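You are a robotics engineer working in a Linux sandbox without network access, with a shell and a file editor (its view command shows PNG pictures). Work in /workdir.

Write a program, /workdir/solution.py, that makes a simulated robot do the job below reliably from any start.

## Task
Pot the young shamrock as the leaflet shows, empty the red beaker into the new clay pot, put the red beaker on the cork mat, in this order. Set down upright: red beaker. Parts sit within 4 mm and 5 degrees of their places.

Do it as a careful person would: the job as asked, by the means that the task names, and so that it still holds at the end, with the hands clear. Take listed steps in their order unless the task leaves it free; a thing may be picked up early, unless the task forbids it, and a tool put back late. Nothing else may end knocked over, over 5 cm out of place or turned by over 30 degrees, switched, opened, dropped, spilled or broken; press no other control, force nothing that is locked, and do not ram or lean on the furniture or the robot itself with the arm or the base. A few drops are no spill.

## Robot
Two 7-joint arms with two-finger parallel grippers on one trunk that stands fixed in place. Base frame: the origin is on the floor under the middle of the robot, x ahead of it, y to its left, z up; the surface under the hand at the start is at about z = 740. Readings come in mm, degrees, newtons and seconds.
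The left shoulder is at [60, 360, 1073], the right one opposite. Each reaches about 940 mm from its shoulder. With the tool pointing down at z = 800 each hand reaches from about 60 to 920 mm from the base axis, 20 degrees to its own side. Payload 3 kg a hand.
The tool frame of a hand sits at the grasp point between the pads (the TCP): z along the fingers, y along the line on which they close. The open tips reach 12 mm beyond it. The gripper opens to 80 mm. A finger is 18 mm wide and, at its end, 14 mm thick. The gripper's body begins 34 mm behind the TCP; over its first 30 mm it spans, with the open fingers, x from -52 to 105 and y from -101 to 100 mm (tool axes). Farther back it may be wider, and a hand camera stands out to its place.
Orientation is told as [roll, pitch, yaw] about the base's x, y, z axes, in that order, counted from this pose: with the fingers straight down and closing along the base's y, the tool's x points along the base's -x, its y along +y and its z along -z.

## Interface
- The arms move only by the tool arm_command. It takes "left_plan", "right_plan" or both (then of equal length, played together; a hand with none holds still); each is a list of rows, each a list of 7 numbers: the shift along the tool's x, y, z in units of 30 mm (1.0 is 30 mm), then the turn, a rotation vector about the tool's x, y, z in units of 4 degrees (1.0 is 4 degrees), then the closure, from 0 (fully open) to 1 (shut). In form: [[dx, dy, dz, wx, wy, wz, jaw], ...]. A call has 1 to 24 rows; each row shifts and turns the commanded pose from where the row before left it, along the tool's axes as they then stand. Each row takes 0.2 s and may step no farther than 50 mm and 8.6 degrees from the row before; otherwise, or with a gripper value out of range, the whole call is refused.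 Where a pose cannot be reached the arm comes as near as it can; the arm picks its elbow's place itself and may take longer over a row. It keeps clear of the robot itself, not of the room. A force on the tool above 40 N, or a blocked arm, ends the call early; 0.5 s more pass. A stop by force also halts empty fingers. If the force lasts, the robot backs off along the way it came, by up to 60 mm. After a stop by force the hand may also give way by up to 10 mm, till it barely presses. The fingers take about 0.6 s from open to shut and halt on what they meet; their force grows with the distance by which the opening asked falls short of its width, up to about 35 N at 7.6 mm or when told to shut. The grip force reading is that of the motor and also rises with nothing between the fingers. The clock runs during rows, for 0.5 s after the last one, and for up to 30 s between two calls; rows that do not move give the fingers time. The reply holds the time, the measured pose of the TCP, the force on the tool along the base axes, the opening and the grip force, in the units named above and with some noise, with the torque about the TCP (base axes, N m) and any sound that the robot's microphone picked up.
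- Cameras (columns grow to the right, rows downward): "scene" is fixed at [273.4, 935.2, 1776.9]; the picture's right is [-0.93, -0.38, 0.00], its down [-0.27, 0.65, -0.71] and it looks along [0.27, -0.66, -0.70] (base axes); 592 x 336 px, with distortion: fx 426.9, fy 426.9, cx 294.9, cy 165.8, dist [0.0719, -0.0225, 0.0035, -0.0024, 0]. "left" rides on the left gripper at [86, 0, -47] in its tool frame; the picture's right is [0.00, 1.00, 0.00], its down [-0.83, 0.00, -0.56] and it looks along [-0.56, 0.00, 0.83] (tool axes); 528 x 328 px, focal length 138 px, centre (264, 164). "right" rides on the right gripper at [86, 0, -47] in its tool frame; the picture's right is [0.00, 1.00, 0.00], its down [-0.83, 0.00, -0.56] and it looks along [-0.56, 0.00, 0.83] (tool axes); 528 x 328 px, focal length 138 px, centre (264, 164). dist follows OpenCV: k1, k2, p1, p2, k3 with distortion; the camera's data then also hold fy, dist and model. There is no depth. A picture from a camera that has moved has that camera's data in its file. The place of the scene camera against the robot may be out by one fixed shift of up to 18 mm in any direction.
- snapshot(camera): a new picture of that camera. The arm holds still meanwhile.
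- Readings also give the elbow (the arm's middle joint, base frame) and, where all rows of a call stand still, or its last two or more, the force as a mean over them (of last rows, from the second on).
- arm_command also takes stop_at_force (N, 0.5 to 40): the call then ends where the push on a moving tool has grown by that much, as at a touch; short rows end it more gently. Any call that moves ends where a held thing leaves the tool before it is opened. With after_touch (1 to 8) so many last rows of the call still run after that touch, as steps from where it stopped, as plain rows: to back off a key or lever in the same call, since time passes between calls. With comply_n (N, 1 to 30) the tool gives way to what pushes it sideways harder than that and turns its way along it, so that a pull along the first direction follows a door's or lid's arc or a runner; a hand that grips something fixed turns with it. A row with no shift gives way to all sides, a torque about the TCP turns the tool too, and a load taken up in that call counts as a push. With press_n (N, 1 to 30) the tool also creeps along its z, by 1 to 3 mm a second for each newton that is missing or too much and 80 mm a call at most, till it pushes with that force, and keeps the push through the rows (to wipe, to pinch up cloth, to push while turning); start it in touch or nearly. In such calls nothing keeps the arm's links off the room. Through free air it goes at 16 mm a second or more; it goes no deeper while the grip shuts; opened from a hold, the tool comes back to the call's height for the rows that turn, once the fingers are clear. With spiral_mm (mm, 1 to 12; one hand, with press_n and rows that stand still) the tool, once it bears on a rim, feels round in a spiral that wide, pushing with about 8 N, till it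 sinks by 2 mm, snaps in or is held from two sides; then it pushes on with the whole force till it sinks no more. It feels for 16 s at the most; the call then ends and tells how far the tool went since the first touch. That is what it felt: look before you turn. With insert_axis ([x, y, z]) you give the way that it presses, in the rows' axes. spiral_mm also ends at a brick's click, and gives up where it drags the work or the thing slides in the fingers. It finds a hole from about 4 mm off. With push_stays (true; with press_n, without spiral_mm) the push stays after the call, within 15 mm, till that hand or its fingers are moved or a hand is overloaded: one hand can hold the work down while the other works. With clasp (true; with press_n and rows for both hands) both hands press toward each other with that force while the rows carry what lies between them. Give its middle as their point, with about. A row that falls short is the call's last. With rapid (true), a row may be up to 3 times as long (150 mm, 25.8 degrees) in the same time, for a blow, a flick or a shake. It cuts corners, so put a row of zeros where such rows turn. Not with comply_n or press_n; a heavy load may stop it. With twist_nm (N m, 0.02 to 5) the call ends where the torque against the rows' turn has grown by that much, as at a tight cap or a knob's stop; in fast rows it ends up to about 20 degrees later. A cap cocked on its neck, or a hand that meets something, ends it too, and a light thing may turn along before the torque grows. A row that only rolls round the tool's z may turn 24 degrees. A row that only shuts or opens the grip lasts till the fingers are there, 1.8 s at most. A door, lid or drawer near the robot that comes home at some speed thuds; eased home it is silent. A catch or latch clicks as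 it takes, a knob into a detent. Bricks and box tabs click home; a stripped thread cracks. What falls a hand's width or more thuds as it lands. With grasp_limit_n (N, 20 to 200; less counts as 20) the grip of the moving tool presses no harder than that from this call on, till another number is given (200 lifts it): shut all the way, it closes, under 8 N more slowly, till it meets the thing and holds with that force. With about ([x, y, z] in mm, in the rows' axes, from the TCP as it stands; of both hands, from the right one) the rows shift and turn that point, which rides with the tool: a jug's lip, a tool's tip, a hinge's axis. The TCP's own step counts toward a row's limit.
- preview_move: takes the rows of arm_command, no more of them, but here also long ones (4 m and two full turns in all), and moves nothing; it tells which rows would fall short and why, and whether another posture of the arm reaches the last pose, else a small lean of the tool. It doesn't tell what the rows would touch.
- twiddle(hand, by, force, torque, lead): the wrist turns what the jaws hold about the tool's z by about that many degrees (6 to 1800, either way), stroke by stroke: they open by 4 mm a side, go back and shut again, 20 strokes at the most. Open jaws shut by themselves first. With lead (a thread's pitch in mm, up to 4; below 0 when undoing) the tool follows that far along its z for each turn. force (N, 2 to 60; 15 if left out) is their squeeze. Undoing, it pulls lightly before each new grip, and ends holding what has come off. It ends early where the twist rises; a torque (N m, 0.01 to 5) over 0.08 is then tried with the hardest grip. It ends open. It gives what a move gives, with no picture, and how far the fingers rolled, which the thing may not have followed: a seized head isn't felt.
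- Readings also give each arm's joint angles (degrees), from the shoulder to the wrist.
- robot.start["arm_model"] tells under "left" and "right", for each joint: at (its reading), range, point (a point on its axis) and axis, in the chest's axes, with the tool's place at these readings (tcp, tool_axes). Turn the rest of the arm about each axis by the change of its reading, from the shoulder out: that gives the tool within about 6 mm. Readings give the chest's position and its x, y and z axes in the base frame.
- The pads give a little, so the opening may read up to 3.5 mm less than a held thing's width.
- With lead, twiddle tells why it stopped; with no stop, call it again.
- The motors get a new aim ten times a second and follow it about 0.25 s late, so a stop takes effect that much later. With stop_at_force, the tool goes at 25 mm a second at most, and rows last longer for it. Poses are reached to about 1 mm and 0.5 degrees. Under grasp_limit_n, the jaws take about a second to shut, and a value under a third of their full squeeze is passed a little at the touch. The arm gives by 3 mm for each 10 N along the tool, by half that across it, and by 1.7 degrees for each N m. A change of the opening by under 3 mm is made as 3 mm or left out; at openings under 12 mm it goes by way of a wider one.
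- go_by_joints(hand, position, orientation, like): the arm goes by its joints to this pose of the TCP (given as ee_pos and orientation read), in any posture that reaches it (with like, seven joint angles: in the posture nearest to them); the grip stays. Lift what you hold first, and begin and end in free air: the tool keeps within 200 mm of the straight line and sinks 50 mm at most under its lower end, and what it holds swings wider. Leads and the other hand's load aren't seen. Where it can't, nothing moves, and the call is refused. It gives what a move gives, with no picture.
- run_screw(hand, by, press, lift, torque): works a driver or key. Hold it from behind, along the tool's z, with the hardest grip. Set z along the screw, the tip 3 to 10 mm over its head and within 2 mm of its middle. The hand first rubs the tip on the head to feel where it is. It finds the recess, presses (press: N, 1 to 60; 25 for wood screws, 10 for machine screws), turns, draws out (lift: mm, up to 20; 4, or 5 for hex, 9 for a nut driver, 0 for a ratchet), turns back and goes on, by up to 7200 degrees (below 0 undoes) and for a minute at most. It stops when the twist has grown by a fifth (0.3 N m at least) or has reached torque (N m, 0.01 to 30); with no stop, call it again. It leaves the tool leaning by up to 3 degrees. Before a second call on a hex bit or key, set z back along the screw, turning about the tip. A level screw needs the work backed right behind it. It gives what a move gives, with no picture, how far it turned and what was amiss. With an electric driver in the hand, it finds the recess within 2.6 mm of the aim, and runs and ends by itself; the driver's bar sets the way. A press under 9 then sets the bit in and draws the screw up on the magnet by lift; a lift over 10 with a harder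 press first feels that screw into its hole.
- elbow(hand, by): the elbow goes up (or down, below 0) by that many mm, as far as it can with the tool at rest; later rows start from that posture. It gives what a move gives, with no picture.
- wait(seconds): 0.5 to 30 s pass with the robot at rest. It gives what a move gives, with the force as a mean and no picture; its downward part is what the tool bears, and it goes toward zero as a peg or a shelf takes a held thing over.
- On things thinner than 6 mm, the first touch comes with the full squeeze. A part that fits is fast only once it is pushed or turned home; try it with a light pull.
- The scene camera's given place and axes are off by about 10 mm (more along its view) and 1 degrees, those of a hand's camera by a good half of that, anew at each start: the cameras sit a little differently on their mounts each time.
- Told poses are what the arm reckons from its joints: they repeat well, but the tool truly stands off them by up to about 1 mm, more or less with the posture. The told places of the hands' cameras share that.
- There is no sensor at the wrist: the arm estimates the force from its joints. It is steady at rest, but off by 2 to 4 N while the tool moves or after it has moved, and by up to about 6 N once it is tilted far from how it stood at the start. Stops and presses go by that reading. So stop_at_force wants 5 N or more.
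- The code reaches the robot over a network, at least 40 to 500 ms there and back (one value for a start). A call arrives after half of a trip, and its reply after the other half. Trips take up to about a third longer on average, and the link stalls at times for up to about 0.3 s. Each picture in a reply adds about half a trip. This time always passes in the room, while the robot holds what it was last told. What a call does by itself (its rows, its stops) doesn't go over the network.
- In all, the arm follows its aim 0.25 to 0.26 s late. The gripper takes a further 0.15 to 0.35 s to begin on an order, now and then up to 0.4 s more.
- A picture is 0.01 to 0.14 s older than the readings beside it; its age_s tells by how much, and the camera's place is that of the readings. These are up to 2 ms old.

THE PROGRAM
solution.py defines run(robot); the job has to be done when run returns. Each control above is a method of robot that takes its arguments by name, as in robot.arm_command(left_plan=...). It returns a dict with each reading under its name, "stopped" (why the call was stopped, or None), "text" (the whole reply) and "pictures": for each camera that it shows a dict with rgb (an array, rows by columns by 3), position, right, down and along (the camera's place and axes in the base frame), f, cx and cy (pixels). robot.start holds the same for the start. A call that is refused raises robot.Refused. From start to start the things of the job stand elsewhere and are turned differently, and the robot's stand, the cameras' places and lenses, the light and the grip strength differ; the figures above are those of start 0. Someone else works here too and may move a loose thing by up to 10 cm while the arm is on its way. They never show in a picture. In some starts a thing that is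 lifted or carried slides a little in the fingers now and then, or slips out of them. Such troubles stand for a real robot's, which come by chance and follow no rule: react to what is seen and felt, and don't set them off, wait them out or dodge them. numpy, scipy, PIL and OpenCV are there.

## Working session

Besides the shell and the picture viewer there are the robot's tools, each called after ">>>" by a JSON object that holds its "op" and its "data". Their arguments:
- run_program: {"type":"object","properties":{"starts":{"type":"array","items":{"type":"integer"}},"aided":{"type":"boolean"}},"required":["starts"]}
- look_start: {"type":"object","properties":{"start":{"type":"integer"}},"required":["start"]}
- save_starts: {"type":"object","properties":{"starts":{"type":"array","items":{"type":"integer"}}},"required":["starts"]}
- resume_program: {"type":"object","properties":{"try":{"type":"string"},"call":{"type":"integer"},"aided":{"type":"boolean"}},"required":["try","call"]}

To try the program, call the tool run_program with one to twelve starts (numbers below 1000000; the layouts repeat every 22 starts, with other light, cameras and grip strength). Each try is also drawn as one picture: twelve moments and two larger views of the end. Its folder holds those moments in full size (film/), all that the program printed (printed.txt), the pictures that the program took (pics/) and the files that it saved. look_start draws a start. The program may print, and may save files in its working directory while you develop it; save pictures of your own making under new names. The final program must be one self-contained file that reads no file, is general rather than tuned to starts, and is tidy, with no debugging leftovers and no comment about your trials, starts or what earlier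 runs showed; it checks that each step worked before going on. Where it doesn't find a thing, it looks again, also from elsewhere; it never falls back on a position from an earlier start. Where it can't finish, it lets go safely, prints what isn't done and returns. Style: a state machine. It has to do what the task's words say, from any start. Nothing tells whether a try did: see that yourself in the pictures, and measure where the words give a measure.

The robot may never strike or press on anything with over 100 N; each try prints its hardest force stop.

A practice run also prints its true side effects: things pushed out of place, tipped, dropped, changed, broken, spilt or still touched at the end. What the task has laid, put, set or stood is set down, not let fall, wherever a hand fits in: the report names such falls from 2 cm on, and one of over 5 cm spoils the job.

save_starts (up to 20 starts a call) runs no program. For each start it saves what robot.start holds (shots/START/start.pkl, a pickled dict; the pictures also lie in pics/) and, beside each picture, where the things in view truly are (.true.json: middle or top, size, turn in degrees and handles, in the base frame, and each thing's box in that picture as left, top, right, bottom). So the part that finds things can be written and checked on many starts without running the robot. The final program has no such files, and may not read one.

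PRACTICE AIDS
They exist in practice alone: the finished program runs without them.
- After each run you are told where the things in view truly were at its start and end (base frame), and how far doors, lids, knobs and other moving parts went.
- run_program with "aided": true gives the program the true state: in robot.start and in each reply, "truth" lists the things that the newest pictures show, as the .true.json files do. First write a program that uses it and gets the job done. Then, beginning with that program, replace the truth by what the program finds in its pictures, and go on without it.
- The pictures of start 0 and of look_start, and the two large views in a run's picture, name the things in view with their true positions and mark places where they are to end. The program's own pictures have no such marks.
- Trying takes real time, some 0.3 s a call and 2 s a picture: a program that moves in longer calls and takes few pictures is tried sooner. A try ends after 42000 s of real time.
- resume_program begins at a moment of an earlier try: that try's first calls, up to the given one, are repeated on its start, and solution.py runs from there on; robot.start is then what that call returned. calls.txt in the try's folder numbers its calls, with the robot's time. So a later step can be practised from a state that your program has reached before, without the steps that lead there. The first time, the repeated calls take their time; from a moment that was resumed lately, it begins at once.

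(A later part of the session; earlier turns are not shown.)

View /workdir/tmp/a.png

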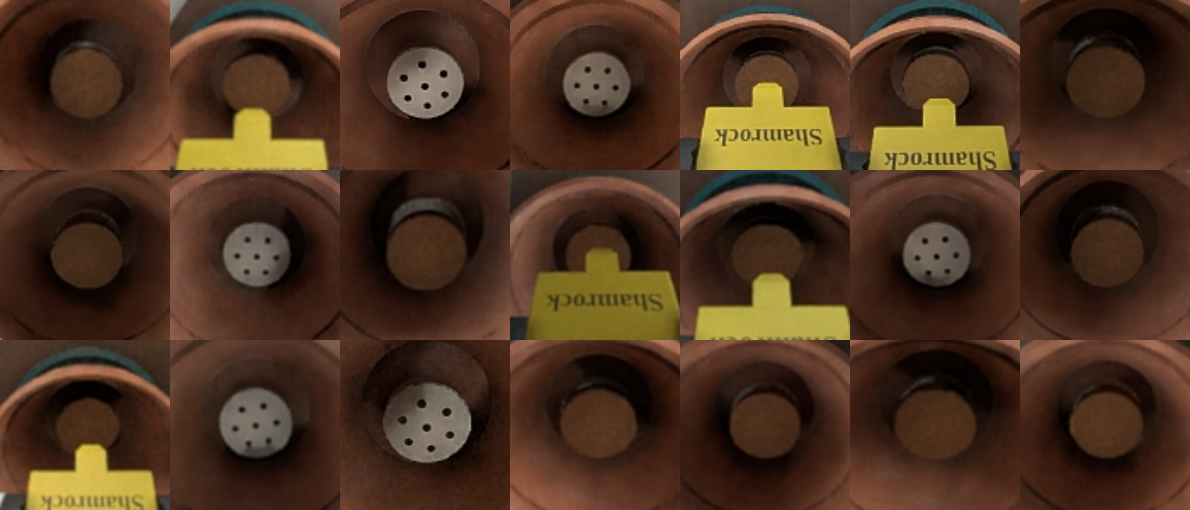

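```bash
cd /workdir; ls; wc -l src/*; cat build.sh
```

```text
__pycache__
build.sh
bundle.py
carve.py
carve2.py
debug_tail.py
ed.py
ev.py
kin.py
lg.py
lg.sh
lib0.py
measure.py
mkresume.py
pics
runs
search.py
shots
show.py
showlog.py
showlog2.py
sm.sh
solution.py
src
start0
tmp
tools.py
xl.sh
xp.sh
xr.sh
  106 src/00_head.py
  137 src/10_shapes.py
  183 src/20_arm.py
  382 src/30_eyes.py
  400 src/40_planner.py
  533 src/50_job.py
 1741 total
#!/bin/bash
# build.sh [debug [extra tail]]
cd /workdir; cat src/*.py > solution.py
[ -n "$1" ] && cat debug_tail.py >> solution.py
[ -n "$2" ] && cat "$2" >> solution.py
python3 -m py_compile solution.py && wc -l solution.py
```

```bash
cd /workdir; cat src/50_job.py
```

```text
# --------------------------------------------------------------------------------------------------------- job

STEPS = ("saucer", "pot", "drainage disc", "coir disc", "shamrock", "label", "soil", "soil", "beaker")

# What each part is aimed at while it is carried. The beaker hides its goals, so it goes by the last look at them.
BEARERS = {"saucer": ["stand"], "pot": ["stand", "saucer"], "drainage disc": ["stand", "pot"],
           "coir disc": ["stand", "pot"], "shamrock": ["stand", "pot"], "label": ["stand"], "soil": [], "beaker": []}

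# How far a thing may sit from its place, how near those are brought that can be corrected, and in how many tries.
TOLERANCE, NEARLY, PATIENCE = 4.0, 20.0, 6
AIMS = {"saucer": 2.0, "pot": 2.2, "drainage disc": 2.5, "coir disc": 2.2, "shamrock": 2.0, "label": 2.5}

# The soil is poured from the robot's side, and shoves the upper parts in the pot away from it.
SHOVE = np.array([0.8, 0.0, 0.0])

# Where the left camera surveys the table from, with the hand's azimuth and lean; the right one mirrors it.
SURVEY = (((570, 330, 1080), 0, -8), ((700, 400, 1050), -80, -15), ((600, 60, 1080), -15, -15),
          ((720, -10, 1040), 75, -10), ((550, 200, 1010), -25, 12))
PARKED = (430.0, 480.0, 1120.0)
LANDMARKS = ("saucer", "pot", "beaker", "stand", "mat")
TALL = ("saucer", "pot", "shamrock", "label", "beaker")

# The tool's axes that an empty hand may choose from.
STANCES = [leaning(azimuth, lean) for azimuth in range(0, 360, 20) for lean in (-28, -14, 0, 14)]

# Where the label's stem feels for its slot, along and across it.
DABS = ((0, 0), (0, 1.8), (0, -1.8), (0, 3.6), (0, -3.6), (2.5, 0), (-2.5, 0))

# The force that counts as a touch, and the darkness of soil.
TOUCH, SOIL = 7.0, 0.967


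class Stuck(Exception):
    """The job cannot go on."""


class Job:
    """The state machine. Each state is a method that returns the next state."""

    def __init__(self, robot):
        self.robot, self.readings = robot, dict(robot.start)
        self.arms = [Arm(robot, side, self.readings) for side in ("left", "right")]
        self.cameras = {arm: Camera() for arm in self.arms}
        self.world, self.ground, self.doubted = World(), None, set()
        self.todo, self.flaws = list(STEPS), []
        self.tries, self.alarms, self.stumbles, self.pours = Counter(), Counter(), 0, []
        self.arm = self.name = self.transfer = self.asides = self.held = self.delivery = None

    def run(self):
        state = self.survey
        try:
            while state:
                state = state()
        except (Stuck, self.robot.Refused) as reason:
            print("Stopped:", reason)
            self.give_up()
        for arm in self.arms:
            self.park(arm)
        for line in self.flaws + [step + ": not done" for step in dict.fromkeys(self.todo)]:
            print(line)

    # States

    def survey(self):
        """Look over the table with both hands, calibrate their cameras and find every thing."""
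        views = self.sweep()
        for camera in self.cameras.values():
            camera.white = learn_white([view for view in views if view.camera is camera])
        for name in LANDMARKS:
            self.world[name] = search(name, views, self.world, margin=12)[0]
        fit(views, self.world, dict.fromkeys(LANDMARKS, RESTING), (8, 6, 4, 3, 2, 1.5), tuple(self.cameras.values()))
        missing = [name for name in [*SEARCHES, "drainage disc"] if name != "block" and not self.find(name, views)]
        for name in missing:
            self.world.pop(name, None)
        for name in missing:
            if name != "leaflet" and not self.seek(name):
                raise Stuck("cannot find the " + name)
        turns = [self.world["stand"] @ upright(yaw=yaw) for yaw in (0, 180)]
        self.world["stand"] = max(turns, key=lambda pose: darkness(views, self.world, apply(pose, SLOT[None])))
        self.ground = cv2.convexHull(np.vstack([apply(pose, SHAPES[name].skin)[:, :2]
                                                for name, pose in self.world.items()]).astype(np.float32))
        if not self.examine("shamrock"):
            self.doubted.add("shamrock")
        return self.locate

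    def locate(self):
        """Find again whatever is not where it was thought to be; what bears other things comes first."""
        for name in sorted(self.doubted, key=list(SHAPES).index):
            if not (name in DISCS and self.examine(name, "stand") or self.seek(name)):
                raise Stuck("cannot find the " + name)
        self.doubted.clear()
        return self.judge

    def judge(self):
        """A step is done when its thing has been seen in its place; one that is nearly there is tried again."""
        step, miss = self.todo[0], self.miss()
        final = miss < NEARLY and self.tries[step] >= PATIENCE
        if miss < (TOLERANCE if final else AIMS.get(step, TOLERANCE)):
            self.todo.pop(0)
        elif final:
            self.flaws.append("%s: %.0f mm off its place" % (self.todo.pop(0), miss))
        return self.choose if self.todo else None

    def choose(self):
        """Plan the next transfer: the next step itself, or one that makes room for it."""
        step = self.todo[0]
        self.tries[step] += 1
        if self.tries[step] > 2 * PATIENCE:
            raise Stuck("too many tries at the " + step)
        if step == "saucer" and self.miss() < NEARLY:
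            return self.press
        name, goals = self.task()
        loose = [thing for thing in reversed(self.todo) if thing not in ("soil", "label")]
        awkward = step == "saucer" and self.tries[step] < PATIENCE and not self.workable()
        self.transfer = (awkward and plan_stand(self.arms, self.world, self.ground)
                         or plan_step(self.arms, name, goals, self.world, self.ground, loose))
        if not self.transfer:
            if self.miss() > NEARLY:
                raise Stuck("no way to handle the " + step)
            self.tries[step] = PATIENCE
            return self.judge
        self.arm, self.name = self.transfer.arm, self.transfer.name
        self.asides = None if self.transfer.goals is goals else self.transfer.goals
        self.world[self.name] = self.transfer.start
        return self.approach

    def approach(self):
        """Bring the open jaws round the thing by stages, looking at each whether it is still there."""
        arm, name, grip = self.arm, self.name, self.transfer.grip
        before, opening = backed(grip, STANDOFF), HANDLING[name].gap
        rise = max(0.0, SHAPES[name].height + 12 - apply(before, gripper_points(opening))[:, 2].min())
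        stages = densified([shifted(before, UP * rise), before, grip][int(rise < 5):], step=30)
        if not self.travel(arm, self.world[name] @ stages[0], self.transfer.joints, opening):
            return self.recover
        for stage in [*stages[1:], grip]:
            view = self.look(arm)
            self.watch(view)
            if (self.doubted or not self.confirm(name, view, faint=stage is grip)
                    or not arm.follow([self.world[name] @ stage], step=10, stop_at_force=TOUCH)):
                return self.recover
        return self.grasp

    def grasp(self):
        """Close the jaws and lift; their opening and the camera tell whether the thing is held."""
        arm, handling = self.arm, HANDLING[self.name]
        arm.set_jaws(0, grasp_limit_n=handling.squeeze)
        if not handling.widths[0] < arm.opening < handling.widths[1]:
            return self.recover
        self.held, self.stumbles = inverse(arm.pose) @ self.world[self.name], 0
        if arm.follow([shifted(arm.pose, UP * 24)], step=8) and self.weigh_up(self.look(arm)):
            return self.carry
        return self.recover

    def carry(self):
        """Take the thing to just above its goal, and correct that by sight until both agree."""
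        arm, name = self.arm, self.name
        bearers = BEARERS[self.todo[0]] if self.asides is None else ["block"] * (name == "label")
        for looks in range(6):
            if self.todo[0] == "soil" and self.asides is None and self.slid():
                return self.divert
            start = arm.pose @ self.held
            goals = self.task()[1] if self.asides is None else self.asides
            self.delivery = plan_delivery(arm, name, start, goals, self.world)
            if not self.delivery:
                return self.divert
            if not arm.follow(self.delivery.path @ inverse(self.held), step=25, turn=5):
                return self.recover
            end = self.delivery.path[-1]
            distance, angle = apart(start, shifted(end, UP * (start - end)[2, 3]))
            if looks == 5 or looks and distance < 2.5 and angle < 2:
                return self.set_down if goals.shape[1] == 1 else self.pour if name == "beaker" else self.nudge
            view = self.look(arm)
            if not self.weigh_up(view):
                return self.recover
            if not all(self.confirm(bearer, view) for bearer in bearers):
                if not self.seek(bearers[0]):
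                    self.doubted.add(bearers[0])
                    return self.divert
                if "block" in bearers or name == "saucer" and not self.workable():
                    return self.divert

    def divert(self):
        """Head for a free spot: the thing has served its turn, or this grip will not do for its goal."""
        self.stumbles += 1
        if self.stumbles > 6:
            raise Stuck("nowhere to put the " + self.name)
        self.asides = self.free_places()
        return self.carry

    def press(self):
        """Jiggle the saucer home with the fingertips. One that is wedged aslant looks shifted toward its high side."""
        saucer = self.world["saucer"]
        above = place_of(saucer) + 34 * heading(bearing(place_of(saucer - self.seat()))) + UP * 22
        if self.go_to(np.array([backed(frame(above, axes), 12) for axes in STANCES]), opening=4):
            self.arm.follow([shifted(self.arm.pose, UP * -24)], step=1.5, stop_at_force=TOUCH)
            self.arm.follow([shifted(self.arm.pose, UP * -10)], step=0.7, shake=4.0)
            self.arm.follow([shifted(self.arm.pose, UP * STANDOFF)], step=10)
        self.name, self.asides = "saucer", None
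        self.tries["saucer"] += PATIENCE // 2
        return self.check

    def nudge(self):
        """Lower the label's stem behind a disc, push, and draw back the same way."""
        arm = self.arm
        above, behind, home = np.array([self.delivery.path[-1], *self.delivery.goal]) @ inverse(self.held)
        if arm.follow([behind], step=5, stop_at_force=TOUCH):
            arm.follow([home], step=1)
            arm.follow([behind], step=2)
        self.doubted.add(self.todo[0])
        return self.divert if arm.follow([above], step=10) else self.recover

    def pour(self):
        """Tip the beaker slowly, shaking it, with its lip between the leaves and the rim, and right it again."""
        def move(poses, **options):
            return self.arm.follow(poses @ inverse(self.held), **options)

        goal, first = self.delivery.goal, len(LEAD_IN)
        legs = goal[first + 1:HALF + 1 if self.todo[1] == "soil" else None].reshape(-1, LEG, 4, 4)
        poured = (move(goal[:first], step=15, turn=4) and move(goal[first:first + 1], step=5, turn=1.5)
                  and all(self.weigh_up(self.look(self.arm)) and move(leg, linger=3.6, shake=4.5) for leg in legs))
        if poured:
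            self.robot.wait(seconds=1.0)
            self.todo.pop(0)
            self.pours.append(goal)
        reached = np.argmin([apart(self.arm.pose @ self.held, pose)[1] for pose in goal])
        # The way back needs only one pass along the rim. An empty beaker takes it higher up, clear of the heap.
        swept = STAGES[reached::-1, 3] < 1
        back = goal[reached::-1][~swept | np.logical_and.accumulate(swept)]
        rise = 0 if self.todo[0] == "soil" else 40
        if move(shifted(back, UP * rise), step=10, turn=3.5) and self.weigh_up(self.look(self.arm)) and poured:
            return self.carry
        return self.recover

    def set_down(self):
        """Lower the thing until it rests, let go and draw back."""
        arm, name, goal = self.arm, self.name, self.delivery.goal[0]
        level = (self.seat() if self.asides is None else self.asides[0, 0])[2, 3]
        overshoot = 1.5 * (goal[2, 3] < level + 1 and name != "shamrock")
        tool = goal @ inverse(self.held)
        aim = self.feel_for_slot(tool) if name == "label" else tool
        if aim is not None:
            arm.follow([shifted(aim, UP * -overshoot)], step=5, stop_at_force=TOUCH)
        if not self.holding():
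            return self.recover
        if (arm.pose - tool)[2, 3] > 4 and self.stumbles < 6:
            self.stumbles += 1
            arm.follow([shifted(arm.pose, UP * 20)], step=10)
            return self.carry
        self.world[name] = upright(*place_of(goal)[:2], level, yaw_of(goal))
        self.release()
        return self.check

    def check(self):
        """Measure where the thing has come to rest. The floor of the beaker shows red if the soil is out."""
        bearers = [] if self.asides is not None else ["mat" if self.name == "beaker" else "stand"]
        views = self.examine(self.name, *bearers)
        if not views:
            self.doubted.add(self.name)
        elif self.todo == ["beaker"] and darkness(views, self.world, apply(self.world["beaker"], ring(12, 6))) > SOIL:
            if len(self.pours) < 3:
                self.todo.insert(0, "soil")
            else:
                self.flaws.append("soil: some seems to be left in the beaker")
        return self.locate

    def recover(self):
        """A move was cut short. With the thing still in hand, find another way; else draw back and look again."""
        if self.holding():
            self.stumbles += 1
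            if self.stumbles < 6:
                return self.carry if self.stumbles < 3 else self.divert
        self.let_go()
        self.doubted.add(self.name)
        return self.locate

    # What the states share: goals

    def seat(self):
        """The place of the thing of the present step; a part of the stack also keeps near to the one below it."""
        step = self.todo[0]
        if step not in SEATS:
            return shifted(self.world["mat"], UP * SHAPES["mat"].height)
        seat = shifted(self.world["stand"] @ SEATS[step], -SHOVE * (step in ("coir disc", "shamrock")))
        below = seat if step in ("saucer", "label") else self.world[STEPS[STEPS.index(step) - 1]]
        return shifted(seat, place_of(below - seat) * (1, 1, 0) / 3)

    def stack(self):
        """The stand and the parts that it bears, from the bottom up."""
        return ["stand"] + [part for part, seat in SEATS.items()
                            if part in self.world and apart(self.world[part], self.world["stand"] @ seat)[0] < NEARLY]

    def workable(self):
        return workable(self.arms, self.world, self.world["stand"])

    def miss(self):
        """How far the thing of the present step is from its place."""
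        step = self.todo[0]
        return np.inf if step == "soil" else np.linalg.norm(place_of(self.world[step] - self.seat()))

    def task(self):
        """The thing to take in hand for the present step, and its goals."""
        step = self.todo[0]
        if step == "soil":
            return "beaker", pourings(self.world, *self.pours[-1:])
        if step in DISCS and self.miss() < NEARLY:
            return "label", nudgings(step, self.world[step], self.seat())
        return step, seatings(step, self.seat())

    def free_places(self):
        """The goals of putting the held thing aside; the label stands only in its block."""
        if self.name == "label":
            return placings("label", shifted(self.world["block"], UP * LABEL_RISE))
        world = self.world.moved(self.name, self.arm.pose @ self.held)
        return np.concatenate([spins(frame(spot))[:, None]
                               for spot in spread_spots([self.arm], self.name, world, self.ground, False)])

    # Looking

    def look(self, arm):
        picture = self.robot.snapshot(camera=arm.side)["pictures"][arm.side]
        load = World({self.name: arm.pose @ self.held} if self.held is not None and arm is self.arm else {})
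        return View(picture, self.cameras[arm], arm.pose, arm.opening, load)

    def sweep(self):
        """Pictures of the whole table."""
        views = []
        for arm in self.arms:
            for eye, azimuth, lean in SURVEY:
                axes = leaning(azimuth * arm.outward, lean)
                tool = frame(np.multiply(eye, (1, arm.outward, 1)) - axes @ LENS, axes)
                self.travel(arm, tool, arm.chain.solve(tool[None])[0][0])
                views.append(self.look(arm))
        return views

    def look_from(self, eye, target):
        """A picture from a given place, as a list that is empty if no hand gets there."""
        tools = [frame(eye - axes @ LENS, axes) for axes in STANCES if (axes @ GAZE) @ unit(target - eye) > 0.925]
        return [self.look(self.arm)] if self.go_to(np.array(tools)) else []

    def find(self, name, views, region=TABLE_REGION, base=TABLE):
        """Search the views for a thing that stands at some height. True if it is found."""
        if name == "drainage disc":
            result = fit_holes(views, region, base)
            found = result.support > 0.65
        else:
            pose, score = search(name, views, self.world, LEAFLET_REGION if name == "leaflet" else region, base)
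            pose = shifted(pose, UP * LABEL_RISE * (name == "label" and base == TABLE))
            result = fit(views, self.world.moved(name, pose), {name: RESTING})[name]
            found = score > 0.3 and (result.support > SURE or name in ("shamrock", "leaflet"))
        if found:
            self.note(name, result.pose)
        return found

    def note(self, name, pose):
        """Enter a thing's new pose, and take along what it bears or belongs to."""
        if name in ("stand", "block") and name in self.world:
            pose = pose @ upright(yaw=180 * (abs(wrapped(yaw_of(pose) - yaw_of(self.world[name]))) > 90))
        if name in ROUND and name in self.world:
            pose = upright(*place_of(pose), yaw_of(self.world[name]))
        if name in self.world and "stand" in self.world and name in (stack := self.stack()):
            change = pose @ inverse(self.world[name])
            self.world.update({part: change @ self.world[part] for part in stack[stack.index(name):]})
        if name == "label" and (name not in self.world or apart(self.world[name], self.world["block"])[0] < 10):
            self.world["block"] = shifted(pose, UP * -LABEL_RISE)
        self.world[name] = pose

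    def confirm(self, name, view, faint=False):
        """False if a view shows that a thing is not where it is thought to be; else its pose is refined."""
        result = measure(name, view, self.world.without(*view.load))
        if result.count < FEW or name == "shamrock" and result.pose[2, 3] > TABLE + 20:
            return True
        near = np.linalg.norm(place_of(result.pose - self.world[name])) < 7
        if near and result.support > (0.7 if name == "stand" else SURE):
            # Seen at a slant, holes tell too little of their distance to go by.
            self.note(name, self.world[name] if name == "drainage disc" else result.pose)
            return True
        return near and faint and result.support > GONE or not self.alarm(name)

    def alarm(self, name):
        """Whether to heed a view that misses a thing: one found again and again in one step is just hard to see."""
        self.alarms[self.todo[0], name] += 1
        return self.alarms[self.todo[0], name] <= 2

    def watch(self, view):
        """Doubt the tall things on the table that a view shows to be gone."""
        for name in set(TALL) - set(self.stack()) - {self.name}:
            if np.linalg.norm(place_of(self.world[name]) - view.eye) < 400:
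                result = fit_leaves(view, self.world) if name == "shamrock" else measure(name, view, self.world)
                if result.count >= FEW and result.support < GONE and self.alarm(name):
                    self.doubted.add(name)

    def examine(self, name, *bearers):
        """Measure a thing, and those that bear it, from close above; the list of views is empty if it is not there."""
        foot = place_of(self.world[name])
        eye = foot + UP * (FOLIAGE_EYE if name == "shamrock" else SHAPES[name].height + 190)
        for view in self.look_from(eye - 130 * self.world[name][:3, 1] * (name == "label"), foot):
            self.watch(view)
            self.doubted.update(bearer for bearer in bearers if not self.confirm(bearer, view))
            result = (fit_foliage(view, self.world[name]) if name == "shamrock"
                      else measure(name, view, self.world, RESTING))
            if result.support > SURE:
                self.note(name, result.pose)
                return [view]
        return []

    def seek(self, name):
        """Look for a thing round its last place, then all over the table. True if it is found."""
        def found(views, region, base=TABLE):
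            return views and self.find(name, views, region, base) and (name != "shamrock" or self.examine(name))

        if name in self.world:
            views = []
            for side in (1, -1):
                views += self.look_round(place_of(self.world[name]), side)
                result = measure(name, views[-1], self.world) if views and name != "shamrock" else None
                if result and result.count >= FEW and result.support > 0.75:
                    # A glance past a load is too coarse for small corrections.
                    if self.held is None or np.linalg.norm(place_of(result.pose - self.world[name])) > 5:
                        self.note(name, result.pose)
                    return True
            last = self.world[name]
            if (last[2, 3] > TABLE + 3 and found(views, surroundings(last, 140), last[2, 3])
                    or found(views, surroundings(last, 240))):
                return True
        return self.held is None and found(self.sweep(), TABLE_REGION)

    def look_round(self, target, side):
        """A picture of a place from one side, as a list that is empty if no hand gets there."""
        if self.held is None:
            return self.look_from(target + (-130, 70 * side, 320), target)
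        arm = self.arm
        delivery = plan_peek(arm, self.name, arm.pose @ self.held, target, side, self.world)
        return [self.look(arm)] if delivery and arm.follow(delivery.path @ inverse(self.held)) else []

    def weigh_up(self, view):
        """Measure how the thing sits in the hand. False if it is not there."""
        name, handling = self.name, HANDLING[self.name]
        if not self.holding():
            return False
        # The shamrock hangs loosely, and stands up on its foot again when it is let go.
        pivot = view.load[name] if name == "shamrock" else view.tool
        result = fit_brim(view) if name == "beaker" else measure(name, view, view.load, handling.play, pivot)
        if result.support > SURE:
            standing = upright(*place_of(result.pose), yaw_of(view.load[name]))
            self.held = inverse(view.tool) @ (standing if name == "shamrock" else result.pose)
        return True

    def slid(self):
        """Whether the thing has moved far from where it was gripped."""
        return apart(self.held, inverse(self.transfer.grip))[0] > 4

    # Moving

    def go_to(self, tools, opening=80):
        """Take either empty hand to one of some poses. True if one got there."""
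        for arm in sorted(self.arms, key=lambda arm: (arm is not self.arm, -arm.outward * tools[0, 1, 3])):
            choice = plan_pose(arm, tools, opening, self.world)
            if choice and self.travel(arm, *choice, opening):
                return True
        return False

    def travel(self, arm, tool, joints, opening=80):
        """Take an empty hand to a pose, straight if that is free and else from above. True if it got there."""
        for other in self.arms:
            if other is not arm:
                self.park(other)
        self.arm, arm.closure = arm, 1 - opening / 80
        way = densified([arm.pose, tool])
        posture = passable(arm, arm.joints, way, self.world)
        if (posture is None or posture_change(posture, joints) > 0.8
                or self.world.clearance(way, gripper_points(80), 40.0).min() < 25):
            high = aloft(tool)
            arm.follow([aloft(arm.pose)])
            posture = passable(arm, joints, [tool, high], World())
            if posture is None or not arm.swing(high, posture):
                return False
            return arm.follow([shifted(tool, UP * min(90, (high - tool)[2, 3]))]) and arm.follow(
                [tool], step=8, stop_at_force=TOUCH)
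        return arm.follow([tool], step=45, turn=8)

    def feel_for_slot(self, tool):
        """Dab the label's stem round its slot. The tool's goal, moved over to where the stem went in; or None."""
        arm = self.arm
        for dab in DABS:
            aim = shifted(tool, self.delivery.goal[0, :3, :2] @ dab)
            arm.follow([shifted(aim, UP * 18)], step=5)
            arm.follow([shifted(aim, UP * 8)], step=1.5, stop_at_force=TOUCH - 1)
            if not self.holding() or (arm.pose - tool)[2, 3] < 11:
                return shifted(tool, place_of(arm.pose - tool) * (1, 1, 0))
            arm.follow([shifted(arm.pose, UP * 5)], step=5)
        return None

    def park(self, arm):
        tool = frame(np.multiply(PARKED, (1, arm.outward, 1)), POINTING_DOWN)
        if apart(arm.pose, tool)[0] > 20:
            arm.follow([aloft(arm.pose)])
            arm.swing(tool, arm.chain.solve(tool[None])[0][0])

    def release(self):
        """Open the jaws and draw back."""
        for opening in HANDLING[self.name].release if self.arm.closure == 1 else ():
            self.arm.set_jaws(opening)
        self.held = None
        self.arm.follow([backed(self.arm.pose, STANDOFF)], step=10)

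    def let_go(self):
        """Lower whatever is still held until it rests or the open hand would fit no deeper, and release it."""
        arm, name = self.arm, self.name
        if self.held is not None:
            load = arm.pose @ self.held
            self.world[name] = self.world.settled(name, load)
            if self.holding():
                way = densified([arm.pose, shifted(arm.pose, UP * (self.world[name] - load)[2, 3])], step=3)
                gaps = self.world.without(name).clearance(way, gripper_points(HANDLING[name].release[-1]))
                arm.follow([way[np.append(gaps[1:] < 1, True).argmax()]], step=5, stop_at_force=TOUCH)
        self.release()

    def holding(self):
        return (self.held is not None and not self.arm.slipped
                and self.arm.opening > HANDLING[self.name].widths[0] - 2)

    def give_up(self):
        """Put whatever is still held down on a free spot."""
        if self.holding():
            load = self.arm.pose @ self.held
            delivery = plan_delivery(self.arm, self.name, load, self.free_places(), self.world)
            if delivery:
                self.arm.follow(delivery.path @ inverse(self.held))
            self.let_go()


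def run(robot):
    Job(robot).run()
```

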